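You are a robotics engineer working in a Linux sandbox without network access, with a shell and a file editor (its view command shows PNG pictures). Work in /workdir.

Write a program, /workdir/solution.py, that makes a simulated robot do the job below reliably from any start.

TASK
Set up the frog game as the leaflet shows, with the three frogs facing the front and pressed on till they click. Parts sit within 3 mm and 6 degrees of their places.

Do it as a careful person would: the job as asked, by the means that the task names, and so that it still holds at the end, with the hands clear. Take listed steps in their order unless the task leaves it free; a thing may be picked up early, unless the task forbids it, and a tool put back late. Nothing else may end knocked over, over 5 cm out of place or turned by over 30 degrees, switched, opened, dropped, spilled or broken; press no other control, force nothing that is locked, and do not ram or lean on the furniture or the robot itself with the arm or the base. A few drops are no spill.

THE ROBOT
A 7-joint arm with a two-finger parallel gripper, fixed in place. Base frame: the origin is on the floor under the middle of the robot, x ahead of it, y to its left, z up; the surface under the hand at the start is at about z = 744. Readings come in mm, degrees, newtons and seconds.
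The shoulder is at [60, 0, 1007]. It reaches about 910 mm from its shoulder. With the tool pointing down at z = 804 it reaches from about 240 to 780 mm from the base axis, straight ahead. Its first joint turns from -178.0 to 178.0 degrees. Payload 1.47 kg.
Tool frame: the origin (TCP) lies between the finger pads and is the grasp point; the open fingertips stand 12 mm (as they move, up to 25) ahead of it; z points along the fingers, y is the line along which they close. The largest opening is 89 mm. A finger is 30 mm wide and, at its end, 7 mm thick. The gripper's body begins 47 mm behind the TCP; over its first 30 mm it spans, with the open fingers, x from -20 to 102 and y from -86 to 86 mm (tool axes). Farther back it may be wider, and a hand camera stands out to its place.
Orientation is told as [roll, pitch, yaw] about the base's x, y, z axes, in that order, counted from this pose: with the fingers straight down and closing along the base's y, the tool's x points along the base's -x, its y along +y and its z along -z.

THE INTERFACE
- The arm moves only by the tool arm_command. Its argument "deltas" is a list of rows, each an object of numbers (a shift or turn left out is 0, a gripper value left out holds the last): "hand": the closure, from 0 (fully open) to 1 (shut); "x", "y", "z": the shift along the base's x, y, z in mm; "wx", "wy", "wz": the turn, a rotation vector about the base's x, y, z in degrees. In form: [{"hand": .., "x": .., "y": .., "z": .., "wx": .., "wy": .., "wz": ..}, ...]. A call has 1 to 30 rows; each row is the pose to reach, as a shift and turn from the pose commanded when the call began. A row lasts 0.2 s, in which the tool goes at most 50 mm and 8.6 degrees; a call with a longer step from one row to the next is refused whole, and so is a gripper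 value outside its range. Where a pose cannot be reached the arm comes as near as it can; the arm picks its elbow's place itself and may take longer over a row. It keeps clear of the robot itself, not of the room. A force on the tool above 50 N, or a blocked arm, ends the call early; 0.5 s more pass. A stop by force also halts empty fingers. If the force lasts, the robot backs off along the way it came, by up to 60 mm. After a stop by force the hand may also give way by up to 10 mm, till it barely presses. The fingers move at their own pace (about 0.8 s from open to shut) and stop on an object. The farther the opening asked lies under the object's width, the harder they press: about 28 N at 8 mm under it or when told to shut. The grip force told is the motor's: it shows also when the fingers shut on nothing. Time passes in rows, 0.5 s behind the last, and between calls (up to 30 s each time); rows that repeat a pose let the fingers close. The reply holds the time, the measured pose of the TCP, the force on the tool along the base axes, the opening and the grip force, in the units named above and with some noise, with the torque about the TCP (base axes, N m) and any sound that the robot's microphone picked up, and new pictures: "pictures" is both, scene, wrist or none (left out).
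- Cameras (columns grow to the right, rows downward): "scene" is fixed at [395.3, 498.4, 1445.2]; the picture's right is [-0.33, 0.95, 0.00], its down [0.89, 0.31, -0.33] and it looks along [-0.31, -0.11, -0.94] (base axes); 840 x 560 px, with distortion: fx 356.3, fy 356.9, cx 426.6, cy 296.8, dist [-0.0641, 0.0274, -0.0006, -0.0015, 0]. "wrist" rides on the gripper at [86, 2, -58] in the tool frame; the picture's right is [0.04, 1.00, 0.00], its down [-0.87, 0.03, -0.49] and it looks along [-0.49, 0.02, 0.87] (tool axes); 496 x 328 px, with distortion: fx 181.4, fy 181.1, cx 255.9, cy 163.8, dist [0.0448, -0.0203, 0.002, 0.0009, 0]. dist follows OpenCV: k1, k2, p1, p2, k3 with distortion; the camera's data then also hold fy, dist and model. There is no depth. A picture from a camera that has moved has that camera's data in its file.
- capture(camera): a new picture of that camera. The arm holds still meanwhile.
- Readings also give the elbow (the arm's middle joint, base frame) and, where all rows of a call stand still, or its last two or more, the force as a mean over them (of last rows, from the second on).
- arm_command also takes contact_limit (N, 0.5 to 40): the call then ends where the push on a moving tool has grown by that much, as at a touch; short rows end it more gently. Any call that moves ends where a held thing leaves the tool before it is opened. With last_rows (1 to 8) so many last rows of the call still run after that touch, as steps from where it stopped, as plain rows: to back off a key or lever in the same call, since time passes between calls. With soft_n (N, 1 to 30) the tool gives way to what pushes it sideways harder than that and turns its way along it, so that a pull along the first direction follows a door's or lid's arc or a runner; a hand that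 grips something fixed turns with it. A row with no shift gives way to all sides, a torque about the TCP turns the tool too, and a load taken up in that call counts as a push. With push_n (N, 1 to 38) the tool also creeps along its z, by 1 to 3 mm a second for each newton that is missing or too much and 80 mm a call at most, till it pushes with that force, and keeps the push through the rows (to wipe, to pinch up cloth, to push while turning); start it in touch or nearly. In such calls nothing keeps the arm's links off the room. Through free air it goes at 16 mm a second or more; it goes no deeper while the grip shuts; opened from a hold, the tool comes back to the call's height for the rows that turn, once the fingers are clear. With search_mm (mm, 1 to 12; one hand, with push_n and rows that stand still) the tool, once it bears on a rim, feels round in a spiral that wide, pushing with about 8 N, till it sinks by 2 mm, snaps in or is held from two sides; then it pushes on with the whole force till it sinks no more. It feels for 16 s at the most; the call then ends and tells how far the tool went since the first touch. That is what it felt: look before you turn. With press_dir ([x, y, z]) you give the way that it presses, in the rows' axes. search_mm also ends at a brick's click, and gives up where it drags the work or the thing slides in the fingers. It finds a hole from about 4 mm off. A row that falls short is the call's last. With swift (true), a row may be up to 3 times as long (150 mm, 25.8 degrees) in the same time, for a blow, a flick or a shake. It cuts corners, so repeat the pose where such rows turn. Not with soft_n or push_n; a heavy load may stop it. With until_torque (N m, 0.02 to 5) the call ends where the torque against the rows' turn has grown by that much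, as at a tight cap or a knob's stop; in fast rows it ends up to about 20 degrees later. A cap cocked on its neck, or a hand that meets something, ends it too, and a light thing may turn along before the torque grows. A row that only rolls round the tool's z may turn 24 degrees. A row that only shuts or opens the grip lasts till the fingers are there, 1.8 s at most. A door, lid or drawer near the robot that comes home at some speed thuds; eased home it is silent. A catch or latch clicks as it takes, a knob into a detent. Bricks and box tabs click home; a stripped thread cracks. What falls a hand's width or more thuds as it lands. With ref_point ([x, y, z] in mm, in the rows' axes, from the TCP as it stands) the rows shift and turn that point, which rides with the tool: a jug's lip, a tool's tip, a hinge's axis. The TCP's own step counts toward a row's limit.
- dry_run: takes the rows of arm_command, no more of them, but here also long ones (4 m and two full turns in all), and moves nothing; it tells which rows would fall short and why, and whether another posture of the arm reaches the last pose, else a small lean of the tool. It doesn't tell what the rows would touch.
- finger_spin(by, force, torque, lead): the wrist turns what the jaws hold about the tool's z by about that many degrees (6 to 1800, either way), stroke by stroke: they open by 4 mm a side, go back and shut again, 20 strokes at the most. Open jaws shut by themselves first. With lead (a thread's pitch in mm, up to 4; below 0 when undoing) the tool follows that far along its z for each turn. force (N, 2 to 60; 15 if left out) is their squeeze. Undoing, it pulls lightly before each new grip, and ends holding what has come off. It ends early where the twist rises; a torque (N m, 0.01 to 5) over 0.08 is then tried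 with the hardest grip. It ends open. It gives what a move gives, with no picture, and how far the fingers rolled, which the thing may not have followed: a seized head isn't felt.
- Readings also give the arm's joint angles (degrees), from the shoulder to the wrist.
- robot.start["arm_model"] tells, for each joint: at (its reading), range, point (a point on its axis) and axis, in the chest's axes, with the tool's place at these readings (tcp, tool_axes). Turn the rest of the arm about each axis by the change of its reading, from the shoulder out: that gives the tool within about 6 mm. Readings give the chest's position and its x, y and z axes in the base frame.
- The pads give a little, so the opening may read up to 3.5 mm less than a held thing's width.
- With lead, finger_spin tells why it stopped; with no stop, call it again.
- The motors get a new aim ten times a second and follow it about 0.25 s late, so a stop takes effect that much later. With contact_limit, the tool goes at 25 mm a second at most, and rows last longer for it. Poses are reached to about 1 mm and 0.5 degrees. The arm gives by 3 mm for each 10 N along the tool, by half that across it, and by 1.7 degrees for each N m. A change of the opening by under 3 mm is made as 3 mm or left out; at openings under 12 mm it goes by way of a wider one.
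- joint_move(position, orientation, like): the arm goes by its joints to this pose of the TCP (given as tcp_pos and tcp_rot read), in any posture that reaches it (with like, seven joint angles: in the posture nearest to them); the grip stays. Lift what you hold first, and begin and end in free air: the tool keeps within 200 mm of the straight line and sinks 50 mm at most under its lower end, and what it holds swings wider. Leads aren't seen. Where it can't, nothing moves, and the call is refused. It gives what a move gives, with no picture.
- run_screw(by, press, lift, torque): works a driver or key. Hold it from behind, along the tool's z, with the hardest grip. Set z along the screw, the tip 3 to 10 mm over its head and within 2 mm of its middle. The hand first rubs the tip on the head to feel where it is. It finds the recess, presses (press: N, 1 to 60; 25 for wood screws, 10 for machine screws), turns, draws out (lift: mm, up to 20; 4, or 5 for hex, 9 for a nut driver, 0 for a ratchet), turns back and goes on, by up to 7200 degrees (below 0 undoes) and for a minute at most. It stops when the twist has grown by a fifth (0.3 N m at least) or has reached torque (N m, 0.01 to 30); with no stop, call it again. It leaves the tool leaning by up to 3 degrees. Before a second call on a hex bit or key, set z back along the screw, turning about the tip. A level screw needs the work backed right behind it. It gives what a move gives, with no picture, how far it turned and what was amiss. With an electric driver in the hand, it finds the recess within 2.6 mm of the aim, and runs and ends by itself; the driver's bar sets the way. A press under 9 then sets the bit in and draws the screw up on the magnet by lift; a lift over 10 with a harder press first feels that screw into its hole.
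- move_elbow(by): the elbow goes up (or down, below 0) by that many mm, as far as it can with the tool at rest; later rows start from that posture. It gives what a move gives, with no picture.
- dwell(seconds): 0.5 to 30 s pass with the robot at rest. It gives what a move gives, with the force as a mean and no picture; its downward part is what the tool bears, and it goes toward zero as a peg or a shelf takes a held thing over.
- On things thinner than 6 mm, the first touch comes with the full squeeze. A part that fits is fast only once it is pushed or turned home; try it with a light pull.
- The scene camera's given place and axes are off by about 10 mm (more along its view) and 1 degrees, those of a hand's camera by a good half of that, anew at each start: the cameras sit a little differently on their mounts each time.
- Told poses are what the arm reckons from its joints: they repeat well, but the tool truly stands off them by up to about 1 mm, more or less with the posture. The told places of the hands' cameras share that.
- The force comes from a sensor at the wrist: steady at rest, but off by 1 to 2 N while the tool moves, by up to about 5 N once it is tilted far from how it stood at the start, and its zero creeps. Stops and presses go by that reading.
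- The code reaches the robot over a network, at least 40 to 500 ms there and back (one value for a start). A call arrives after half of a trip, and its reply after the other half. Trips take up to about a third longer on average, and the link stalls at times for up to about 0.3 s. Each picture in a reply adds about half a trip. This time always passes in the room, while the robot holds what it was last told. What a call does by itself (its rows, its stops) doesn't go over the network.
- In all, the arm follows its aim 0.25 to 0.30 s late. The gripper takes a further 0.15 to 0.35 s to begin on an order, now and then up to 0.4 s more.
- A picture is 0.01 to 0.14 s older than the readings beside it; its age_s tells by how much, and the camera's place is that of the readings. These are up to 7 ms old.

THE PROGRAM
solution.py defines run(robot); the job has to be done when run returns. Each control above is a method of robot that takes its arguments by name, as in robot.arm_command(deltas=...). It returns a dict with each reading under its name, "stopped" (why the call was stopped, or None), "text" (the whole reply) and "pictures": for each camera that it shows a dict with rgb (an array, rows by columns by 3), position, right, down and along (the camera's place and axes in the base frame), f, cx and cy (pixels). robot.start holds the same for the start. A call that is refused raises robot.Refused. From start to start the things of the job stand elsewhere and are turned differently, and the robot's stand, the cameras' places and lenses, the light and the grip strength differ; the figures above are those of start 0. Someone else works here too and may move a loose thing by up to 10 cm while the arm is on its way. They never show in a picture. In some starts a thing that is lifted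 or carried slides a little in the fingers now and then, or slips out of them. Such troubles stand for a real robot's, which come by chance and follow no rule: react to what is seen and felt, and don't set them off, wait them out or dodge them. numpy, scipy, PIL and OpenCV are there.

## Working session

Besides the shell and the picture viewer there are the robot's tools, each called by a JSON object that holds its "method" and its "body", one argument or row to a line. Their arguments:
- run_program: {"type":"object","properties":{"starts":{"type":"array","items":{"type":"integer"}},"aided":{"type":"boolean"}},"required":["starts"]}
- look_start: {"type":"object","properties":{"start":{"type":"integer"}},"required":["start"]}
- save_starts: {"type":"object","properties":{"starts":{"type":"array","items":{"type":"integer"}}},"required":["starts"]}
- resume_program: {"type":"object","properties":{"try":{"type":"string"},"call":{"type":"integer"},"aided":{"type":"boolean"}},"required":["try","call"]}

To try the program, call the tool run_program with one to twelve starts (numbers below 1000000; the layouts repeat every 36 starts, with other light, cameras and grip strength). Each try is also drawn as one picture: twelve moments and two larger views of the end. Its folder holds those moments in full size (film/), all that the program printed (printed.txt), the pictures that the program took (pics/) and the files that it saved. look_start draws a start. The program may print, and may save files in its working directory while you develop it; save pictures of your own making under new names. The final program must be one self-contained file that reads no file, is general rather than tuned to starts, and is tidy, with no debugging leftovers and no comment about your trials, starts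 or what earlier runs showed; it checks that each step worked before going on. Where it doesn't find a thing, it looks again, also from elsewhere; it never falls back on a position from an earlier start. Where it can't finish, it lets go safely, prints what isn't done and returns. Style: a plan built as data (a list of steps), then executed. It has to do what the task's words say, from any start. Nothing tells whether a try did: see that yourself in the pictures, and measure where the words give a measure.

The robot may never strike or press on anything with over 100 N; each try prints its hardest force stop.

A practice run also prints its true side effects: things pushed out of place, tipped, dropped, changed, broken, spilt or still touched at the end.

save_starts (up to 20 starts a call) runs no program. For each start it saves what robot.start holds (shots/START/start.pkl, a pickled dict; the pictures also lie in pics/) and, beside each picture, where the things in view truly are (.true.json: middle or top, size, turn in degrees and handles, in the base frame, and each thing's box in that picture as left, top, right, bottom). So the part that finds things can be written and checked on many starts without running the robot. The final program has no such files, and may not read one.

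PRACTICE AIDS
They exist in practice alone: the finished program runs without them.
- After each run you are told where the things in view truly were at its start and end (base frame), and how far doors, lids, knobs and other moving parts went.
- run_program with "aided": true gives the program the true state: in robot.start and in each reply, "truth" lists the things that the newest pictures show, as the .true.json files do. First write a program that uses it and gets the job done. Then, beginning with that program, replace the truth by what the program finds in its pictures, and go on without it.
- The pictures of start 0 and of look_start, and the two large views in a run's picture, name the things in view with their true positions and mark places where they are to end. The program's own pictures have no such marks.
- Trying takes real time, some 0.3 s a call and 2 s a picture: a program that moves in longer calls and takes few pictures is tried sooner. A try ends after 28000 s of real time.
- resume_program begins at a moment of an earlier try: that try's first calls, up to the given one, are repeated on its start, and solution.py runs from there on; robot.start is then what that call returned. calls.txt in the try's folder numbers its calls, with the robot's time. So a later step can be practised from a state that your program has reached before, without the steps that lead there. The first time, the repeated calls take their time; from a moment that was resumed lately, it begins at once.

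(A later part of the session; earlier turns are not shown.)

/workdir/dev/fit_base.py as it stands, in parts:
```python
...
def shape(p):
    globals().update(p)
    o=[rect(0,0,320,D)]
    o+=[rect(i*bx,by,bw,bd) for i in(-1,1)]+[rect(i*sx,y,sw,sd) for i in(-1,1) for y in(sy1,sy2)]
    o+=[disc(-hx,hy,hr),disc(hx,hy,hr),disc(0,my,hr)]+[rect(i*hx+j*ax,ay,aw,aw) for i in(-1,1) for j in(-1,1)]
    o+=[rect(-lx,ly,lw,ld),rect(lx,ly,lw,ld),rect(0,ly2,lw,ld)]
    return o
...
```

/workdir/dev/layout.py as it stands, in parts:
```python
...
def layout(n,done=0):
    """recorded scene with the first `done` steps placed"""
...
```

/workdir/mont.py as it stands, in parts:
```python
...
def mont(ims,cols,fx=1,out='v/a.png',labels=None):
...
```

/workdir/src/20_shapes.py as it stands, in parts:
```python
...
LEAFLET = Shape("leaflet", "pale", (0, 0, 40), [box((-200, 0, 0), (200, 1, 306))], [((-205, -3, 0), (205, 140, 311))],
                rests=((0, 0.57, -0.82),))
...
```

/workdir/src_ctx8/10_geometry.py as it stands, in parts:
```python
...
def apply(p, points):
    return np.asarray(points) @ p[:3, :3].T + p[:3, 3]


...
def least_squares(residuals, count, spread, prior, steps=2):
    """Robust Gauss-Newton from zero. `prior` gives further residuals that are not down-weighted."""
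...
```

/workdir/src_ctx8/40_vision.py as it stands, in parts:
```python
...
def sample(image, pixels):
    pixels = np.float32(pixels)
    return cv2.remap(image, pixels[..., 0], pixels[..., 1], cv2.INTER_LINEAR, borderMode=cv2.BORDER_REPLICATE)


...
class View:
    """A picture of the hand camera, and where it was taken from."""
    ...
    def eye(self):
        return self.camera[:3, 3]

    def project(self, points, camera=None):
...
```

{"method": "run_program", "body": {
  "starts": [2016,2017,2018,2019,2020,2021,2022,2023,2024,2025,2026,2027]
}}

```text
start 2016: the program ran to its end; ended at 1265 s after 506 calls; force stops 0; side effects: none; picture: runs/037_start2016/film.png
truly, at the start (base frame, mm): yellow back board middle [42.0, 652.0, 813.0], turned -144.0 degrees; blue side board middle [10.0, 698.0, 793.0], turned 36.0 degrees; blue side board middle [-24.0, 744.0, 793.0], turned 36.0 degrees; red paddle wheel middle [449.0, 122.0, 757.0], turned -60.0 degrees; white arch middle [383.0, 251.0, 780.0], turned 139.0 degrees; white arch middle [414.0, 286.0, 780.0], turned 139.0 degrees; gold throwing ring middle [276.0, 291.0, 748.0], turned -178.0 degrees; gold throwing ring middle [311.0, 192.0, 748.0], turned -132.0 degrees; silver throwing ring middle [489.0, 163.0, 748.0], turned -66.0 degrees; silver throwing ring middle [630.0, 490.0, 748.0], turned -150.0 degrees; large gold frog middle [433.0, 384.0, 766.0], turned -85.0 degrees; small green frog middle [506.0, 306.0, 767.0], turned -90.0 degrees; small green frog middle [574.0, 206.0, 761.0], turned -142.0 degrees; arch holder middle [399.0, 269.0, 753.0], turned -41.0 degrees
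truly, at the end (base frame, mm): yellow back board middle [301.0, 572.0, 862.0], turned -47.0 degrees; blue side board middle [140.0, 616.0, 842.0], turned 43.0 degrees; blue side board middle [335.0, 407.0, 842.0], turned 43.0 degrees; red paddle wheel middle [201.0, 476.0, 838.0], turned 133.0 degrees; white arch middle [161.0, 541.0, 829.0], turned -47.0 degrees; white arch middle [261.0, 433.0, 829.0], turned -47.0 degrees; gold throwing ring middle [87.0, 522.0, 827.0], turned -149.0 degrees; gold throwing ring middle [87.0, 521.0, 817.0], turned -85.0 degrees; silver throwing ring middle [238.0, 361.0, 817.0], turned -21.0 degrees; silver throwing ring middle [237.0, 361.0, 827.0], turned -105.0 degrees; large gold frog middle [262.0, 535.0, 843.0], turned -47.0 degrees; small green frog middle [210.0, 597.0, 836.0], turned -47.0 degrees; small green frog middle [320.0, 479.0, 836.0], turned -47.0 degrees; frog game base middle [229.0, 504.0, 796.0], turned -47.0 degrees; arch holder middle [398.0, 268.0, 753.0], turned -41.0 degrees; leaflet middle [439.0, 642.0, 870.0], turned -45.0 degrees
upper gold ring on the left post: the gold ring has moved
The game is set up.

start 2017: the program ran to its end; ended at 1176 s after 482 calls; force stops 0; side effects: none; picture: runs/037_start2017/film.png
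truly, at the start (base frame, mm): yellow back board middle [139.0, 611.0, 814.0], turned -135.0 degrees; blue side board middle [102.0, 650.0, 796.0], turned 45.0 degrees; blue side board middle [64.0, 689.0, 796.0], turned 45.0 degrees; red paddle wheel middle [336.0, 192.0, 762.0], turned -175.0 degrees; white arch middle [498.0, 155.0, 783.0], turned 147.0 degrees; white arch middle [522.0, 192.0, 783.0], turned 147.0 degrees; gold throwing ring middle [250.0, 271.0, 754.0], turned -119.0 degrees; gold throwing ring middle [415.0, 148.0, 754.0], turned 166.0 degrees; silver throwing ring middle [643.0, 144.0, 754.0], turned 80.0 degrees; silver throwing ring middle [709.0, 244.0, 754.0], turned 88.0 degrees; large gold frog middle [578.0, 366.0, 778.0], turned 143.0 degrees; small green frog middle [557.0, 302.0, 771.0], turned 124.0 degrees; small green frog middle [604.0, 236.0, 765.0], turned -29.0 degrees; arch holder middle [510.0, 173.0, 758.0], turned -33.0 degrees
truly, at the end (base frame, mm): yellow back board middle [372.0, 505.0, 861.0], turned -38.0 degrees; blue side board middle [428.0, 356.0, 842.0], turned 52.0 degrees; blue side board middle [214.0, 522.0, 842.0], turned 52.0 degrees; red paddle wheel middle [291.0, 401.0, 838.0], turned -38.0 degrees; white arch middle [245.0, 455.0, 830.0], turned -38.0 degrees; white arch middle [354.0, 369.0, 830.0], turned 142.0 degrees; gold throwing ring middle [179.0, 426.0, 828.0], turned 105.0 degrees; gold throwing ring middle [179.0, 426.0, 819.0], turned -151.0 degrees; silver throwing ring middle [343.0, 298.0, 828.0], turned 115.0 degrees; silver throwing ring middle [343.0, 298.0, 819.0], turned 117.0 degrees; large gold frog middle [340.0, 464.0, 843.0], turned -38.0 degrees; small green frog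 middle [283.0, 514.0, 837.0], turned -37.0 degrees; small green frog middle [403.0, 421.0, 837.0], turned -39.0 degrees; frog game base middle [314.0, 430.0, 798.0], turned -38.0 degrees; arch holder middle [510.0, 173.0, 758.0], turned -33.0 degrees
green frog on the right: it slipped out of the fingers
gold frog in the middle: the gold frog has moved
The game is set up.

start 2018: the program ran to its end; ended at 1043 s after 448 calls; force stops 0; side effects: none; picture: runs/037_start2018/film.png
truly, at the start (base frame, mm): yellow back board middle [130.0, 623.0, 799.0], turned -133.0 degrees; blue side board middle [92.0, 660.0, 781.0], turned 47.0 degrees; blue side board middle [52.0, 697.0, 781.0], turned 47.0 degrees; red paddle wheel middle [415.0, 489.0, 747.0], turned -13.0 degrees; white arch middle [397.0, 96.0, 768.0], turned 153.0 degrees; white arch middle [417.0, 136.0, 768.0], turned 153.0 degrees; gold throwing ring middle [459.0, 246.0, 738.0], turned -52.0 degrees; gold throwing ring middle [542.0, 168.0, 738.0], turned -89.0 degrees; silver throwing ring middle [455.0, 172.0, 738.0], turned -84.0 degrees; silver throwing ring middle [495.0, 52.0, 738.0], turned 24.0 degrees; large gold frog middle [492.0, 339.0, 763.0], turned -54.0 degrees; small green frog middle [643.0, 287.0, 756.0], turned -47.0 degrees; small green frog middle [603.0, -13.0, 750.0], turned 12.0 degrees; frog game base middle [275.0, 421.0, 783.0], turned -51.0 degrees; leaflet middle [529.0, 608.0, 874.0], turned -45.0 degrees; arch holder middle [407.0, 116.0, 743.0], turned -27.0 degrees
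truly, at the end (base frame, mm): yellow back board middle [348.0, 482.0, 846.0], turned -50.0 degrees; blue side board middle [370.0, 324.0, 827.0], turned 39.0 degrees; blue side board middle [198.0, 533.0, 827.0], turned 39.0 degrees; red paddle wheel middle [246.0, 397.0, 823.0], turned -51.0 degrees; white arch middle [213.0, 460.0, 815.0], turned -51.0 degrees; white arch middle [302.0, 353.0, 815.0], turned -50.0 degrees; gold throwing ring middle [142.0, 446.0, 813.0], turned -25.0 degrees; gold throwing ring middle [142.0, 446.0, 803.0], turned -18.0 degrees; silver throwing ring middle [275.0, 286.0, 813.0], turned -89.0 degrees; silver throwing ring middle [275.0, 286.0, 803.0], turned 64.0 degrees; large gold frog middle [308.0, 449.0, 828.0], turned -51.0 degrees; small green frog middle [263.0, 510.0, 821.0], turned -51.0 degrees; small green frog middle [360.0, 392.0, 821.0], turned -51.0 degrees; frog game base middle [275.0, 421.0, 783.0], turned -51.0 degrees; arch holder middle [407.0, 116.0, 743.0], turned -27.0 degrees
green frog on the left: the green frog has moved
The game is set up.

start 2019: the program ran to its end; ended at 1108 s after 467 calls; force stops 0; side effects: none; picture: runs/037_start2019/film.png
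truly, at the start (base frame, mm): yellow back board middle [202.0, 576.0, 816.0], turned -140.0 degrees; blue side board middle [168.0, 620.0, 796.0], turned 40.0 degrees; blue side board middle [132.0, 663.0, 796.0], turned 40.0 degrees; red paddle wheel middle [307.0, 311.0, 761.0], turned 31.0 degrees; white arch middle [563.0, 212.0, 783.0], turned 142.0 degrees; white arch middle [592.0, 249.0, 783.0], turned 142.0 degrees; gold throwing ring middle [475.0, 103.0, 752.0], turned 105.0 degrees; gold throwing ring middle [213.0, 407.0, 752.0], turned 140.0 degrees; silver throwing ring middle [566.0, 69.0, 752.0], turned -76.0 degrees; silver throwing ring middle [578.0, 325.0, 752.0], turned -30.0 degrees; large gold frog middle [667.0, 409.0, 778.0], turned -68.0 degrees; small green frog middle [728.0, 269.0, 764.0], turned -129.0 degrees; small green frog middle [597.0, 124.0, 764.0], turned 37.0 degrees; frog game base middle [407.0, 448.0, 799.0], turned -46.0 degrees; slotted board holder middle [166.0, 619.0, 757.0], turned -50.0 degrees
truly, at the end (base frame, mm): yellow back board middle [477.0, 515.0, 864.0], turned -46.0 degrees; blue side board middle [511.0, 352.0, 844.0], turned 44.0 degrees; blue side board middle [316.0, 557.0, 844.0], turned 44.0 degrees; red paddle wheel middle [378.0, 419.0, 840.0], turned -46.0 degrees; white arch middle [338.0, 483.0, 831.0], turned -46.0 degrees; white arch middle [438.0, 377.0, 831.0], turned -46.0 degrees; gold throwing ring middle [266.0, 463.0, 820.0], turned 143.0 degrees; gold throwing ring middle [265.0, 461.0, 830.0], turned 5.0 degrees; silver throwing ring middle [414.0, 305.0, 820.0], turned -41.0 degrees; silver throwing ring middle [414.0, 305.0, 830.0], turned 79.0 degrees; large gold frog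 middle [438.0, 477.0, 845.0], turned -47.0 degrees; small green frog middle [387.0, 538.0, 839.0], turned -47.0 degrees; small green frog middle [496.0, 423.0, 839.0], turned -47.0 degrees; frog game base middle [406.0, 447.0, 799.0], turned -46.0 degrees; arch holder middle [577.0, 230.0, 757.0], turned -38.0 degrees
The game is set up.

start 2020: the program ran to its end; ended at 1058 s after 441 calls; force stops 0; side effects: none; picture: runs/037_start2020/film.png
truly, at the start (base frame, mm): yellow back board middle [45.0, 592.0, 805.0], turned -147.0 degrees; blue side board middle [16.0, 639.0, 786.0], turned 33.0 degrees; blue side board middle [-14.0, 686.0, 786.0], turned 33.0 degrees; red paddle wheel middle [438.0, 109.0, 751.0], turned -84.0 degrees; white arch middle [395.0, 225.0, 773.0], turned 93.0 degrees; white arch middle [441.0, 228.0, 773.0], turned 93.0 degrees; gold throwing ring middle [563.0, 296.0, 742.0], turned 68.0 degrees; gold throwing ring middle [112.0, 361.0, 742.0], turned 81.0 degrees; silver throwing ring middle [584.0, 117.0, 742.0], turned 37.0 degrees; silver throwing ring middle [516.0, 237.0, 742.0], turned 21.0 degrees; large gold frog middle [409.0, 358.0, 760.0], turned 155.0 degrees; small green frog middle [486.0, 289.0, 760.0], turned -67.0 degrees; small green frog middle [659.0, 327.0, 760.0], turned -37.0 degrees; arch holder middle [418.0, 227.0, 747.0], turned -86.0 degrees
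truly, at the end (base frame, mm): yellow back board middle [307.0, 538.0, 852.0], turned -48.0 degrees; blue side board middle [149.0, 584.0, 833.0], turned 42.0 degrees; blue side board middle [337.0, 377.0, 833.0], turned 42.0 degrees; red paddle wheel middle [206.0, 447.0, 829.0], turned 132.0 degrees; white arch middle [169.0, 510.0, 820.0], turned 132.0 degrees; white arch middle [265.0, 404.0, 820.0], turned 132.0 degrees; gold throwing ring middle [96.0, 493.0, 809.0], turned 123.0 degrees; gold throwing ring middle [97.0, 491.0, 819.0], turned -30.0 degrees; silver throwing ring middle [240.0, 334.0, 819.0], turned 82.0 degrees; silver throwing ring middle [239.0, 334.0, 809.0], turned 50.0 degrees; large gold frog middle [267.0, 502.0, 834.0], turned -48.0 degrees; small green frog middle [323.0, 447.0, 827.0], turned -48.0 degrees; small green frog middle [218.0, 563.0, 827.0], turned -48.0 degrees; frog game base middle [235.0, 473.0, 788.0], turned -48.0 degrees; arch holder middle [417.0, 227.0, 747.0], turned -86.0 degrees; slotted board holder middle [14.0, 638.0, 747.0], turned -57.0 degrees
The game is set up.

start 2021: the program ran to its end; ended at 1192 s after 474 calls; force stops 0; side effects: none; picture: runs/037_start2021/film.png
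truly, at the start (base frame, mm): yellow back board middle [219.0, 572.0, 798.0], turned -166.0 degrees; blue side board middle [208.0, 626.0, 779.0], turned 13.0 degrees; blue side board middle [195.0, 680.0, 779.0], turned 14.0 degrees; red paddle wheel middle [564.0, 479.0, 744.0], turned 122.0 degrees; white arch middle [494.0, 109.0, 766.0], turned 105.0 degrees; white arch middle [539.0, 121.0, 766.0], turned 105.0 degrees; gold throwing ring middle [550.0, 28.0, 736.0], turned 90.0 degrees; gold throwing ring middle [374.0, 236.0, 736.0], turned -144.0 degrees; silver throwing ring middle [895.0, 155.0, 736.0], turned -96.0 degrees; silver throwing ring middle [396.0, 194.0, 736.0], turned 22.0 degrees; large gold frog middle [631.0, 226.0, 753.0], turned -113.0 degrees; small green frog middle [674.0, 171.0, 754.0], turned -60.0 degrees; small green frog middle [747.0, 87.0, 747.0], turned -157.0 degrees; arch holder middle [516.0, 115.0, 740.0], turned -75.0 degrees
truly, at the end (base frame, mm): yellow back board middle [515.0, 467.0, 846.0], turned -51.0 degrees; blue side board middle [536.0, 304.0, 827.0], turned 39.0 degrees; blue side board middle [359.0, 522.0, 827.0], turned 39.0 degrees; red paddle wheel middle [408.0, 382.0, 823.0], turned 129.0 degrees; white arch middle [465.0, 335.0, 814.0], turned -51.0 degrees; white arch middle [375.0, 446.0, 814.0], turned -50.0 degrees; gold throwing ring middle [301.0, 431.0, 803.0], turned -142.0 degrees; gold throwing ring middle [302.0, 433.0, 812.0], turned 31.0 degrees; silver throwing ring middle [437.0, 266.0, 812.0], turned -119.0 degrees; silver throwing ring middle [436.0, 266.0, 803.0], turned 150.0 degrees; large gold frog middle [473.0, 433.0, 828.0], turned -51.0 degrees; small green frog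 middle [427.0, 497.0, 821.0], turned -51.0 degrees; small green frog middle [526.0, 375.0, 821.0], turned -51.0 degrees; frog game base middle [439.0, 406.0, 782.0], turned -51.0 degrees; arch holder middle [517.0, 115.0, 740.0], turned -75.0 degrees
The game is set up.

start 2022: the program ran to its end; ended at 1186 s after 456 calls; force stops 0; side effects: none; picture: runs/037_start2022/film.png
truly, at the start (base frame, mm): yellow back board middle [196.0, 553.0, 797.0], turned -135.0 degrees; blue side board middle [159.0, 593.0, 778.0], turned 45.0 degrees; blue side board middle [121.0, 632.0, 778.0], turned 45.0 degrees; red paddle wheel middle [442.0, 259.0, 744.0], turned -11.0 degrees; white arch middle [615.0, 225.0, 766.0], turned 163.0 degrees; white arch middle [628.0, 268.0, 766.0], turned 163.0 degrees; gold throwing ring middle [789.0, 402.0, 736.0], turned -142.0 degrees; gold throwing ring middle [713.0, 137.0, 736.0], turned -68.0 degrees; silver throwing ring middle [638.0, 98.0, 736.0], turned -141.0 degrees; silver throwing ring middle [461.0, 206.0, 736.0], turned 43.0 degrees; large gold frog middle [685.0, 326.0, 760.0], turned -53.0 degrees; small green frog middle [705.0, 462.0, 747.0], turned 102.0 degrees; small green frog middle [582.0, 380.0, 754.0], turned 23.0 degrees; frog game base middle [409.0, 481.0, 781.0], turned -31.0 degrees; slotted board holder middle [158.0, 592.0, 740.0], turned -45.0 degrees
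truly, at the end (base frame, mm): yellow back board middle [457.0, 562.0, 844.0], turned 149.0 degrees; blue side board middle [297.0, 560.0, 825.0], turned 59.0 degrees; blue side board middle [531.0, 419.0, 825.0], turned 59.0 degrees; red paddle wheel middle [388.0, 448.0, 821.0], turned -31.0 degrees; white arch middle [336.0, 496.0, 812.0], turned -31.0 degrees; white arch middle [456.0, 424.0, 812.0], turned 149.0 degrees; gold throwing ring middle [273.0, 459.0, 811.0], turned -155.0 degrees; gold throwing ring middle [273.0, 459.0, 801.0], turned -12.0 degrees; silver throwing ring middle [452.0, 351.0, 801.0], turned -106.0 degrees; silver throwing ring middle [453.0, 351.0, 811.0], turned 58.0 degrees; large gold frog middle [430.0, 517.0, 826.0], turned -31.0 degrees; small green frog middle [498.0, 481.0, 819.0], turned -30.0 degrees; small green frog middle [367.0, 560.0, 819.0], turned -32.0 degrees; frog game base middle [408.0, 480.0, 781.0], turned -31.0 degrees; slotted board holder middle [158.0, 592.0, 740.0], turned -45.0 degrees
The game is set up.

start 2023: the program ran to its end; ended at 1419 s after 539 calls; force stops 0; side effects: none; picture: runs/037_start2023/film.png
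truly, at the start (base frame, mm): yellow back board middle [118.0, 710.0, 804.0], turned -140.0 degrees; blue side board middle [82.0, 755.0, 784.0], turned 40.0 degrees; blue side board middle [45.0, 799.0, 784.0], turned 40.0 degrees; red paddle wheel middle [314.0, 267.0, 748.0], turned -143.0 degrees; white arch middle [401.0, 190.0, 771.0], turned 119.0 degrees; white arch middle [443.0, 213.0, 771.0], turned 119.0 degrees; gold throwing ring middle [132.0, 453.0, 739.0], turned 44.0 degrees; gold throwing ring middle [494.0, 61.0, 739.0], turned 154.0 degrees; silver throwing ring middle [649.0, 467.0, 739.0], turned 26.0 degrees; silver throwing ring middle [385.0, 322.0, 739.0], turned 110.0 degrees; large gold frog middle [504.0, 394.0, 756.0], turned -111.0 degrees; small green frog middle [598.0, 287.0, 751.0], turned 130.0 degrees; small green frog middle [694.0, 162.0, 751.0], turned 1.0 degrees; frog game base middle [285.0, 520.0, 787.0], turned -66.0 degrees
truly, at the end (base frame, mm): yellow back board middle [378.0, 560.0, 854.0], turned -66.0 degrees; blue side board middle [238.0, 656.0, 834.0], turned 24.0 degrees; blue side board middle [354.0, 392.0, 834.0], turned 24.0 degrees; red paddle wheel middle [248.0, 504.0, 829.0], turned -66.0 degrees; white arch middle [293.0, 442.0, 821.0], turned 114.0 degrees; white arch middle [233.0, 577.0, 821.0], turned 114.0 degrees; gold throwing ring middle [156.0, 585.0, 819.0], turned -67.0 degrees; gold throwing ring middle [155.0, 585.0, 809.0], turned -135.0 degrees; silver throwing ring middle [245.0, 381.0, 819.0], turned 179.0 degrees; silver throwing ring middle [245.0, 382.0, 809.0], turned -135.0 degrees; large gold frog middle [327.0, 538.0, 835.0], turned -66.0 degrees; small green frog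 middle [299.0, 614.0, 828.0], turned -67.0 degrees; small green frog middle [364.0, 465.0, 828.0], turned -67.0 degrees; frog game base middle [285.0, 520.0, 787.0], turned -66.0 degrees; arch holder middle [422.0, 201.0, 744.0], turned -61.0 degrees
The game is set up.

start 2024: the program ran to its end; ended at 1279 s after 482 calls; force stops 0; side effects: none; picture: runs/037_start2024/film.png
truly, at the start (base frame, mm): yellow back board middle [215.0, 582.0, 805.0], turned -141.0 degrees; blue side board middle [180.0, 628.0, 785.0], turned 39.0 degrees; blue side board middle [144.0, 673.0, 785.0], turned 39.0 degrees; red paddle wheel middle [320.0, 320.0, 749.0], turned 119.0 degrees; white arch middle [591.0, 90.0, 771.0], turned 145.0 degrees; white arch middle [618.0, 129.0, 771.0], turned 145.0 degrees; gold throwing ring middle [509.0, 188.0, 740.0], turned -27.0 degrees; gold throwing ring middle [661.0, 223.0, 740.0], turned -136.0 degrees; silver throwing ring middle [819.0, 282.0, 740.0], turned -9.0 degrees; silver throwing ring middle [632.0, 478.0, 740.0], turned 60.0 degrees; large gold frog middle [621.0, 306.0, 766.0], turned -12.0 degrees; small green frog middle [766.0, 334.0, 752.0], turned 40.0 degrees; small green frog middle [741.0, 211.0, 752.0], turned -22.0 degrees; arch holder middle [604.0, 109.0, 745.0], turned -35.0 degrees
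truly, at the end (base frame, mm): yellow back board middle [499.0, 518.0, 854.0], turned -45.0 degrees; blue side board middle [538.0, 352.0, 834.0], turned 45.0 degrees; blue side board middle [333.0, 557.0, 834.0], turned 45.0 degrees; red paddle wheel middle [399.0, 418.0, 830.0], turned -45.0 degrees; white arch middle [357.0, 481.0, 821.0], turned -45.0 degrees; white arch middle [462.0, 376.0, 821.0], turned 135.0 degrees; gold throwing ring middle [283.0, 459.0, 819.0], turned 53.0 degrees; gold throwing ring middle [283.0, 458.0, 809.0], turned -93.0 degrees; silver throwing ring middle [441.0, 301.0, 819.0], turned 38.0 degrees; silver throwing ring middle [441.0, 302.0, 809.0], turned 112.0 degrees; large gold frog middle [460.0, 479.0, 835.0], turned -45.0 degrees; small green frog middle [520.0, 424.0, 828.0], turned -45.0 degrees; small green frog middle [405.0, 539.0, 828.0], turned -45.0 degrees; frog game base middle [427.0, 446.0, 787.0], turned -45.0 degrees
The game is set up.

start 2025: the program ran to its end; ended at 1243 s after 525 calls; force stops 0; side effects: none; picture: runs/037_start2025/film.png
truly, at the start (base frame, mm): yellow back board middle [147.0, 559.0, 810.0], turned -138.0 degrees; blue side board middle [110.0, 604.0, 790.0], turned 42.0 degrees; blue side board middle [72.0, 646.0, 790.0], turned 42.0 degrees; red paddle wheel middle [682.0, 50.0, 754.0], turned 32.0 degrees; white arch middle [558.0, 190.0, 777.0], turned 96.0 degrees; white arch middle [605.0, 195.0, 777.0], turned 96.0 degrees; gold throwing ring middle [459.0, 130.0, 745.0], turned -94.0 degrees; gold throwing ring middle [668.0, 252.0, 745.0], turned -172.0 degrees; silver throwing ring middle [528.0, 66.0, 745.0], turned -123.0 degrees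; silver throwing ring middle [462.0, 181.0, 745.0], turned -139.0 degrees; large gold frog middle [544.0, 338.0, 762.0], turned -179.0 degrees; small green frog middle [664.0, 319.0, 764.0], turned -25.0 degrees; small green frog middle [721.0, 149.0, 757.0], turned -9.0 degrees; arch holder middle [581.0, 192.0, 750.0], turned -84.0 degrees
truly, at the end (base frame, mm): yellow back board middle [411.0, 510.0, 860.0], turned -43.0 degrees; blue side board middle [457.0, 347.0, 840.0], turned 47.0 degrees; blue side board middle [244.0, 542.0, 840.0], turned 48.0 degrees; red paddle wheel middle [316.0, 406.0, 835.0], turned 137.0 degrees; white arch middle [271.0, 467.0, 826.0], turned 137.0 degrees; white arch middle [380.0, 367.0, 826.0], turned 138.0 degrees; gold throwing ring middle [198.0, 443.0, 824.0], turned -95.0 degrees; gold throwing ring middle [197.0, 442.0, 815.0], turned -124.0 degrees; silver throwing ring middle [362.0, 292.0, 815.0], turned -90.0 degrees; silver throwing ring middle [361.0, 292.0, 824.0], turned -120.0 degrees; large gold frog middle [373.0, 469.0, 841.0], turned -43.0 degrees; small green frog middle [317.0, 527.0, 834.0], turned -43.0 degrees; small green frog middle [436.0, 418.0, 834.0], turned -42.0 degrees; frog game base middle [342.0, 436.0, 793.0], turned -43.0 degrees; slotted board holder middle [109.0, 602.0, 750.0], turned -48.0 degrees
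gold frog in the middle: the gold frog does not come to sit in its place
The game is set up.

start 2026: the program ran to its end; ended at 1168 s after 487 calls; force stops 0; side effects: none; picture: runs/037_start2026/film.png
truly, at the start (base frame, mm): yellow back board middle [59.0, 613.0, 819.0], turned -138.0 degrees; blue side board middle [21.0, 657.0, 799.0], turned 42.0 degrees; blue side board middle [-18.0, 700.0, 799.0], turned 42.0 degrees; red paddle wheel middle [253.0, 292.0, 763.0], turned -110.0 degrees; white arch middle [522.0, 217.0, 786.0], turned 151.0 degrees; white arch middle [545.0, 259.0, 786.0], turned 151.0 degrees; gold throwing ring middle [379.0, 200.0, 754.0], turned -167.0 degrees; gold throwing ring middle [581.0, 149.0, 754.0], turned 131.0 degrees; silver throwing ring middle [445.0, 250.0, 754.0], turned 58.0 degrees; silver throwing ring middle [581.0, 401.0, 754.0], turned 50.0 degrees; large gold frog middle [484.0, 353.0, 780.0], turned -61.0 degrees; small green frog middle [661.0, 370.0, 773.0], turned -75.0 degrees; small green frog middle [729.0, 339.0, 766.0], turned 11.0 degrees; frog game base middle [294.0, 468.0, 802.0], turned -27.0 degrees; arch holder middle [533.0, 238.0, 759.0], turned -29.0 degrees; leaflet middle [437.0, 749.0, 891.0], turned -42.0 degrees
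truly, at the end (base frame, mm): yellow back board middle [341.0, 558.0, 869.0], turned -27.0 degrees; blue side board middle [170.0, 546.0, 849.0], turned 63.0 degrees; blue side board middle [429.0, 412.0, 849.0], turned 63.0 degrees; red paddle wheel middle [277.0, 432.0, 844.0], turned 153.0 degrees; white arch middle [216.0, 481.0, 835.0], turned -27.0 degrees; white arch middle [349.0, 411.0, 835.0], turned 153.0 degrees; gold throwing ring middle [151.0, 437.0, 833.0], turned -119.0 degrees; gold throwing ring middle [152.0, 436.0, 823.0], turned -106.0 degrees; silver throwing ring middle [350.0, 333.0, 833.0], turned 130.0 degrees; silver throwing ring middle [351.0, 333.0, 823.0], turned 67.0 degrees; large gold frog middle [316.0, 509.0, 850.0], turned -27.0 degrees; small green frog middle [245.0, 551.0, 843.0], turned -28.0 degrees; small green frog middle [390.0, 475.0, 843.0], turned -27.0 degrees; frog game base middle [294.0, 468.0, 802.0], turned -27.0 degrees; arch holder middle [533.0, 238.0, 759.0], turned -28.0 degrees
lower gold ring on the left post: it slipped out of the fingers
The game is set up.

start 2027: the program ran to its end; ended at 1364 s after 542 calls; force stops 0; side effects: none; picture: runs/037_start2027/film.png
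truly, at the start (base frame, mm): yellow back board middle [157.0, 727.0, 802.0], turned -136.0 degrees; blue side board middle [120.0, 768.0, 783.0], turned 44.0 degrees; blue side board middle [81.0, 807.0, 783.0], turned 44.0 degrees; red paddle wheel middle [515.0, 114.0, 748.0], turned 6.0 degrees; white arch middle [488.0, 247.0, 770.0], turned 136.0 degrees; white arch middle [520.0, 280.0, 770.0], turned 136.0 degrees; gold throwing ring middle [358.0, 275.0, 739.0], turned -86.0 degrees; gold throwing ring middle [578.0, 489.0, 739.0], turned -163.0 degrees; silver throwing ring middle [220.0, 333.0, 739.0], turned -129.0 degrees; silver throwing ring middle [391.0, 622.0, 739.0], turned -60.0 degrees; large gold frog middle [638.0, 394.0, 764.0], turned -74.0 degrees; small green frog middle [536.0, 436.0, 758.0], turned -28.0 degrees; small green frog middle [619.0, 251.0, 751.0], turned -120.0 degrees; frog game base middle [301.0, 493.0, 785.0], turned -46.0 degrees; slotted board holder middle [118.0, 766.0, 744.0], turned -46.0 degrees; arch holder middle [504.0, 263.0, 744.0], turned -44.0 degrees
truly, at the end (base frame, mm): yellow back board middle [370.0, 561.0, 849.0], turned -46.0 degrees; blue side board middle [405.0, 401.0, 830.0], turned 44.0 degrees; blue side board middle [212.0, 600.0, 830.0], turned 44.0 degrees; red paddle wheel middle [272.0, 467.0, 826.0], turned 134.0 degrees; white arch middle [234.0, 527.0, 817.0], turned -46.0 degrees; white arch middle [333.0, 425.0, 817.0], turned -46.0 degrees; gold throwing ring middle [162.0, 508.0, 816.0], turned 33.0 degrees; gold throwing ring middle [162.0, 508.0, 806.0], turned -93.0 degrees; silver throwing ring middle [311.0, 354.0, 816.0], turned 106.0 degrees; silver throwing ring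 middle [311.0, 354.0, 806.0], turned -156.0 degrees; large gold frog middle [332.0, 523.0, 831.0], turned -46.0 degrees; small green frog middle [281.0, 582.0, 824.0], turned -47.0 degrees; small green frog middle [390.0, 470.0, 824.0], turned -47.0 degrees; frog game base middle [301.0, 493.0, 785.0], turned -46.0 degrees
gold frog in the middle: it slipped out of the fingers
lower silver ring on the right post: it slipped out of the fingers
The game is set up.
```

```bash
cd /workdir; cp solution.py solution_037.py; ls runs/037_start2025 runs/037_start2025/film; ls runs/037_start2025/pics | wc -l; head -c 900 runs/037_start2025/calls.txt; for d in runs/037_*; do echo -n "$(grep -c -i 'snap' $d/calls.txt) "; done; ls *.py
```

```text
runs/037_start2025:
calls.txt
film
film.png
pics
printed.txt
solution.py

runs/037_start2025/film:
00_0s.png
01_45s.png
02_72s.png
03_156s.png
04_220s.png
05_284s.png
06_404s.png
07_502s.png
08_711s.png
09_989s.png
10_1100s.png
11_1243s.png
274
1 6.4 s arm_command
2 6.5 s capture
3 10.4 s arm_command
4 10.5 s capture
5 14.0 s arm_command
6 14.0 s capture
7 19.0 s arm_command
8 19.0 s capture
9 26.0 s arm_command
10 27.3 s arm_command
11 29.0 s joint_move
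12 29.0 s capture
13 34.2 s arm_command
14 34.3 s capture
15 38.7 s arm_command
16 38.8 s capture
17 45.1 s arm_command
18 45.1 s capture
19 47.6 s arm_command
20 47.7 s capture
21 50.8 s arm_command
22 50.8 s capture
23 54.7 s arm_command
24 54.8 s capture
25 59.5 s arm_command
26 59.5 s capture
27 63.0 s arm_command
28 63.0 s capture
29 65.7 s arm_command
30 65.8 s capture
31 68.8 s arm_command
32 68.9 s capture
33 72.0 s arm_command
34 72.1 s capture
35 75.3 s arm_command
36 75.4 s capture
37 110.3 s arm_command
38 110.4 s capture
39 114.8 s arm_command
40 114.8 s capture
41 122.5 s arm_command
42 125.0 s arm_command
43 125.1 s capture
44 128.0 s arm_command
45 129.2 s arm_c0 0 0 0 0 0 0 0 0 0 0 0 calls.py
crop.py
drops.py
lg.py
mont.py
pm.py
solution.py
solution_037.py
tr.py
x1.py
x_exp.py
x_lib.py
```

View /workdir/runs/037_start2025/film.png

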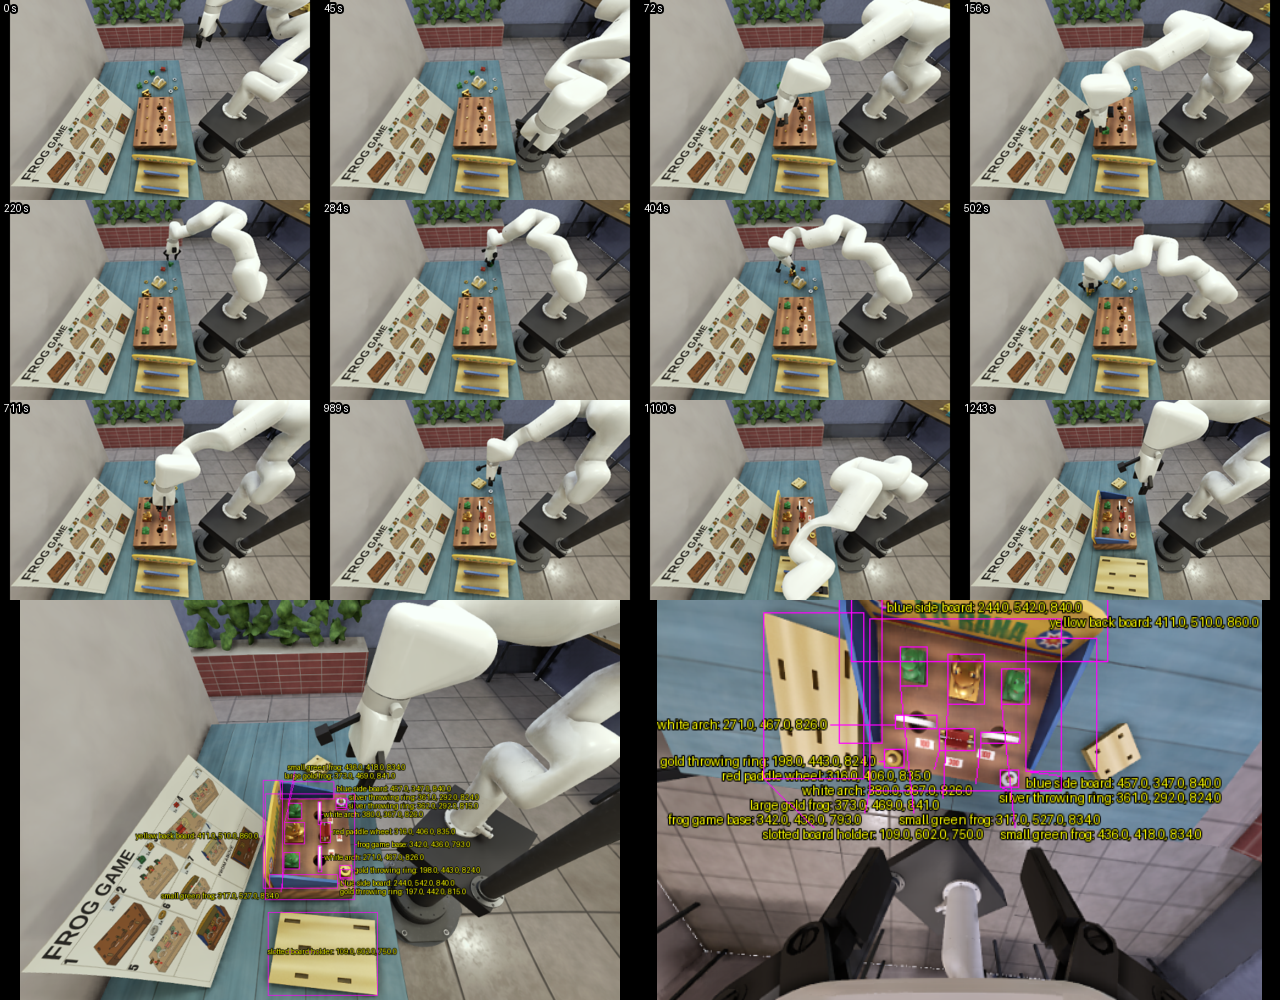

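```bash
cd /workdir && mkdir -p ends && cat > chk.py <<'E'
"""python3 chk.py ends/FILE : lines 'start: x y z yaw ...' in the order back, side, side, wheel, arch, arch, 4 rings, gold frog, 2 green, base"""
import sys,numpy as np
from scipy.optimize import least_squares
N=['back','side','side','wheel','arch','arch','gr','gr','sr','sr','gold','green','green','base']
for line in open(sys.argv[1]):
    n,v=line.split(':'); v=np.array(v.replace(',',' ').split(),float).reshape(14,4); b=v[-1]
    def local(p):
        a=np.radians(p[2]); return (v[:,:2]-p[:2])@np.array([[np.cos(a),-np.sin(a)],[np.sin(a),np.cos(a)]])
    L=local(b[[0,1,3]]); sg=np.sign(L[:,0])
    G=np.array([(0,102),(146*sg[1],10),(146*sg[2],10),(0,-40),(75*sg[4],-25),(75*sg[5],-25),(-112,-94),(-112,-94),(112,-94),(112,-94),(0,45.8),(82*sg[11],50.5),(82*sg[12],50.5),(0,0)])
    w=np.array([1,1,1,.3,1,1,0,0,0,0,1,1,1,2.])[:,None]
    p=least_squares(lambda p:((local(p)-G*p[3])*w).ravel(),np.r_[b[[0,1,3]],.96]).x; s=p[3]
    e=np.linalg.norm(local(p)-G*s,axis=1)
    up=lambda i,j:10*(v[i,2]>v[j,2])+5
    H=np.array([50.5,30.5,30.5,26.2,17.2,17.2,up(6,7),up(7,6),up(8,9),up(9,8),31.5,24.4,24.4,-17])
    dz=v[:,2]-H*s; dz-=np.median(dz)
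    want=np.array([0,90,90,0,0,0,0,0,0,0,0,0,0,0]); per=np.array([180,360,360,180,180,180,1e-6,1e-6,1e-6,1e-6,360,360,360,360])
    dy=np.abs((v[:,3]-p[2]-want+per/2)%per-per/2); d=np.hypot(e,dz)
    print(n,'s%.3f worst %.1f mm (%s) z %.1f yaw %.1f'%(s,d.max(),N[d.argmax()],np.abs(dz).max(),dy.max()),'frog z',dz[10:13].round(1),'OK' if d.max()<3 and dy.max()<6 and sg[1]!=sg[2] and sg[4]!=sg[5] and sg[11]!=sg[12] else 'BAD')
E
cat > ends/037 <<'E'
2016: 301 572 862 -47,140 616 842 43,335 407 842 43,201 476 838 133,161 541 829 -47,261 433 829 -47,87 522 827 0,87 521 817 0,238 361 817 0,237 361 827 0,262 535 843 -47,210 597 836 -47,320 479 836 -47,229 504 796 -47
2017: 372 505 861 -38,428 356 842 52,214 522 842 52,291 401 838 -38,245 455 830 -38,354 369 830 142,179 426 828 0,179 426 819 0,343 298 828 0,343 298 819 0,340 464 843 -38,283 514 837 -37,403 421 837 -39,314 430 798 -38
2018: 348 482 846 -50,370 324 827 39,198 533 827 39,246 397 823 -51,213 460 815 -51,302 353 815 -50,142 446 813 0,142 446 803 0,275 286 813 0,275 286 803 0,308 449 828 -51,263 510 821 -51,360 392 821 -51,275 421 783 -51
2019: 477 515 864 -46,511 352 844 44,316 557 844 44,378 419 840 -46,338 483 831 -46,438 377 831 -46,266 463 820 0,265 461 830 0,414 305 820 0,414 305 830 0,438 477 845 -47,387 538 839 -47,496 423 839 -47,406 447 799 -46
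2020: 307 538 852 -48,149 584 833 42,337 377 833 42,206 447 829 132,169 510 820 132,265 404 820 132,96 493 809 0,97 491 819 0,240 334 819 0,239 334 809 0,267 502 834 -48,323 447 827 -48,218 563 827 -48,235 473 788 -48
2021: 515 467 846 -51,536 304 827 39,359 522 827 39,408 382 823 129,465 335 814 -51,375 446 814 -50,301 431 803 0,302 433 812 0,437 266 812 0,436 266 803 0,473 433 828 -51,427 497 821 -51,526 375 821 -51,439 406 782 -51
2022: 457 562 844 149,297 560 825 59,531 419 825 59,388 448 821 -31,336 496 812 -31,456 424 812 149,273 459 811 0,273 459 801 0,452 351 801 0,453 351 811 0,430 517 826 -31,498 481 819 -30,367 560 819 -32,408 480 781 -31
2023: 378 560 854 -66,238 656 834 24,354 392 834 24,248 504 829 -66,293 442 821 114,233 577 821 114,156 585 819 0,155 585 809 0,245 381 819 0,245 382 809 0,327 538 835 -66,299 614 828 -67,364 465 828 -67,285 520 787 -66
2024: 499 518 854 -45,538 352 834 45,333 557 834 45,399 418 830 -45,357 481 821 -45,462 376 821 135,283 459 819 0,283 458 809 0,441 301 819 0,441 302 809 0,460 479 835 -45,520 424 828 -45,405 539 828 -45,427 446 787 -45
2025: 411 510 860 -43,457 347 840 47,244 542 840 48,316 406 835 137,271 467 826 137,380 367 826 138,198 443 824 0,197 442 815 0,362 292 815 0,361 292 824 0,373 469 841 -43,317 527 834 -43,436 418 834 -42,342 436 793 -43
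2026: 341 558 869 -27,170 546 849 63,429 412 849 63,277 432 844 153,216 481 835 -27,349 411 835 153,151 437 833 0,152 436 823 0,350 333 833 0,351 333 823 0,316 509 850 -27,245 551 843 -28,390 475 843 -27,294 468 802 -27
2027: 370 561 849 -46,405 401 830 44,212 600 830 44,272 467 826 134,234 527 817 -46,333 425 817 -46,162 508 816 0,162 508 806 0,311 354 816 0,311 354 806 0,332 523 831 -46,281 582 824 -47,390 470 824 -47,301 493 785 -46
E
python3 chk.py ends/037; cat crop.py | cut -c1-220
```

```text
2016 s0.979 worst 1.5 mm (side) z 0.5 yaw 0.1 frog z [-0. -0. -0.] OK
2017 s0.927 worst 1.8 mm (side) z 0.4 yaw 1.1 frog z [-0.3  0.3  0.3] OK
2018 s0.928 worst 2.0 mm (side) z 0.4 yaw 0.6 frog z [ 0.  -0.4 -0.4] OK
2019 s0.968 worst 2.0 mm (gr) z 0.8 yaw 0.5 frog z [-0.6  0.2  0.2] OK
2020 s0.955 worst 1.6 mm (side) z 0.8 yaw 0.2 frog z [ 0.  -0.2 -0.2] OK
2021 s0.959 worst 1.8 mm (gr) z 0.6 yaw 1.0 frog z [ 0.1 -0.1 -0.1] OK
2022 s0.935 worst 1.6 mm (side) z 0.6 yaw 1.0 frog z [ 0.1 -0.3 -0.3] OK
2023 s0.988 worst 1.7 mm (wheel) z 0.8 yaw 0.7 frog z [-0.1 -0.1 -0.1] OK
2024 s0.993 worst 1.6 mm (side) z 0.2 yaw 0.0 frog z [-0.2 -0.1 -0.1] OK
2025 s0.988 worst 1.9 mm (side) z 0.9 yaw 0.5 frog z [0. 0. 0.] OK
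2026 s0.999 worst 2.2 mm (side) z 0.7 yaw 0.5 frog z [0.3 0.4 0.4] OK
2027 s0.950 worst 1.8 mm (wheel) z 0.7 yaw 1.2 frog z [ 0.  -0.2 -0.2] OK
# python3 crop.py "020/133:670-700:silver[:(x,y)]" ... : the two closest wrist pictures of the named thing
import sys,pickle,cv2,numpy as np
from dev.files import *
ims=[]
for a in sys.argv[1:]:
    r,span,name,*near=a.split(':'); lo,hi=map(int,span.split('-')); d=rundir(r); F=files(d); L=pickle.load(open(d+'/rec.pkl','rb'))['log']; C=[]
    for i in range(lo,min(hi,len(L))):
        if L[i][0]!='capture': continue
        p=L[i][2]['pictures']['wrist']
        for t in L[i][2].get('truth',[]) if name else [dict(name='',centre=eval(near[0]),size=[60],yaw=0)]:
            if name in t['name'] and 'centre' in t and (not near or np.linalg.norm(t['centre'][:2]-np.array(eval(near[0])[:2]))<25):
                q=np.array([p['right'],p['down'],p['along']])@np.subtract(t['centre'],p['position']); u=q[:2]/q[2]*p['f']+(p['cx'],p['cy'])
                C.append((np.linalg.norm(q)+300*(not(15<u[0]<480 and 15<u[1]<230)),i+1,u,max(t['size'])*p['f']/q[2],t))
    C.sort(key=lambda c:c[0])
    for _,n,u,s,t in C[:2]:
        s=max(40,int(.9*s)); im=cv2.resize(cv2.getRectSubPix(cv2.imread(F[n]),(2*s,2*s),tuple(u)),(200,200),interpolation=cv2.INTER_CUBIC); cv2.putText(im,'%s:%d'%(r,n),(2,12),0,.4,(0,0,255)); ims.append(im)
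    print(a,C[0][4]['centre'],C[0][4].get('tilt'),C[0][4]['yaw']) if C else print(a,'unseen')
ims+=[0*ims[0]]*(-len(ims)%6); cv2.imwrite('v/a.png',np.vstack([np.hstack(ims[i:i+6]) for i in range(0,len(ims),6)]))
```

```bash
cd /workdir && cat dev/leaf.py dev/files.py | cut -c1-240; python3 -c "
import glob,re,collections
d=collections.defaultdict(list)
for f in glob.glob('runs/0[12]*_start*/rec.pkl'):
    m=re.search(r'(\d+)_start(\d+)',f); d[int(m[2])%36].append(m[1])
print(len(d))"; cat runs/037_start2025/pics/$(ls runs/037_start2025/pics | sed -n 5p) | head -c 500; ls runs/037_start2025/pics | head -6
```

```text
from dev.c1 import *
import glob
o=[];lab=[]
for f in sorted(glob.glob('runs/01[23]_*/log.pkl')):
    L=pickle.load(open(f,'rb'))
    t=[t for t in L['truth'] if t['name']=='leaflet'][0]; T=pose(t['centre'],turn(Z,t['yaw'])); w,d,h=t['size']
    u,v=np.meshgrid(np.linspace(.08,.43,260),np.linspace(-.22,-.49,160))
    P=apply(T,np.stack([u*w,v*d,v*h],-1)); b=0
    for p in [l['pic'] for l in L['log']]:
        C=campose(p); uv=proj(p,C,P); H,W=p['rgb'].shape[:2]
        ok=(uv[...,0]>0)&(uv[...,0]<W-1)&(uv[...,1]>0)&(uv[...,1]<H*.55)&((P-C[:3,3])@C[:3,2]>20)
        a=(np.minimum(np.linalg.norm(np.gradient(uv,axis=0),axis=2),np.linalg.norm(np.gradient(uv,axis=1),axis=2))*ok).mean()*ok.mean()**4
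        if a>b: b=a; im=sample(p['rgb'],uv)
    im=np.clip(im/np.percentile(im,85,axis=(0,1))*330,0,255).astype(np.uint8)
    o.append(im[...,::-1].copy()); lab.append(f[14:17])
mont(o,5,labels=lab)
import glob
def rundir(a): return glob.glob('/workdir/runs/%s%s'%(a.replace('/','_start'),'' if '/' in a else '*'))[0]
def files(d):
    C=[int(l.split()[0]) for l in open(d+'/calls.txt') if 'capture' in l]
    F=sorted(glob.glob(d+'/pics/*_wrist.png'),key=lambda f:int(f.split('/')[-1].split('_')[0]))[1:]
    assert len(C)==len(F),(len(C),len(F)); return dict(zip(C,F))
35
{"position": [557.1, 82.5, 1147.9], "right": [0.164, -0.9865, 0.0025], "down": [-0.9639, -0.1596, 0.2135], "along": [-0.2103, -0.0374, -0.9769], "f": 135.5, "cx": 250.3, "cy": 170.2, "fy": 135.8, "dist": [0.0348, -0.0067, 0.0005, 0.001, 0], "model": "radial", "age_s": 0.02}000_scene.json
000_scene.png
000_wrist.json
000_wrist.png
003_wrist.json
003_wrist.png
```

```bash
cd /workdir && cat > dev/leaf2.py <<'E'
from dev.layout import *
import json,re
from multiprocessing import Pool
def one(n):
    sc,_=layout(n); t=[t for t in sc.things if t.shape.name=='leaflet'][0]; k=t.shape.radius/LEAFLET.radius
    u,v=np.meshgrid(np.arange(-200,200,.5),np.arange(306,0,-.5)); P=apply(t.pose,np.stack([u,0*u,v],-1)*k)
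    ds=[d for d in sorted(glob.glob('runs/0*_start*')) if int(d.split('start')[1])%36==n and len(glob.glob(d+'/pics/*wrist.png'))>60][-3:]
    pics=[]
    for d in ds:
        for f in glob.glob(d+'/pics/*wrist.json'):
            p=json.load(open(f)); p['rgb']=np.zeros((1,1,3)); V=View(p,np.eye(4),89); pics.append((f,V))
    out=np.zeros(P.shape,np.float32)
    for r in (slice(0,345),slice(345,612)):
      for c in range(4):
        c=slice(200*c,200*c+200); Q=P[r,c][::20,::20]
        def score(fv):
            V=fv[1]; uv=V.project(Q); ok=(uv[...,0]>0)&(uv[...,0]<495)&(uv[...,1]>0)&(uv[...,1]<190)
            return (np.minimum(*[np.linalg.norm(np.gradient(uv,axis=a),axis=2) for a in (0,1)])*ok).mean()*ok.mean()**4*(.6 if int(fv[0].split('/')[-1].split('_')[0])>700 else 1)
        f,V=max(pics,key=score); im=sample(np.float32(cv2.imread(f[:-4]+'png')),V.project(P[r,c])); out[r,c]=im/np.percentile(im,85,axis=(0,1))*240
    return np.uint8(out.clip(0,255))
with Pool(2) as p: o=p.map(one,range(36))
pickle.dump(o,open('/tmp/leaf.pkl','wb'))
mont([cv2.resize(i,(266,204),interpolation=cv2.INTER_AREA) for i in o],6,labels=[str(i) for i in range(36)])
E
OMP_NUM_THREADS=1 python3 -m dev.leaf2
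```

```text
(no output)
```

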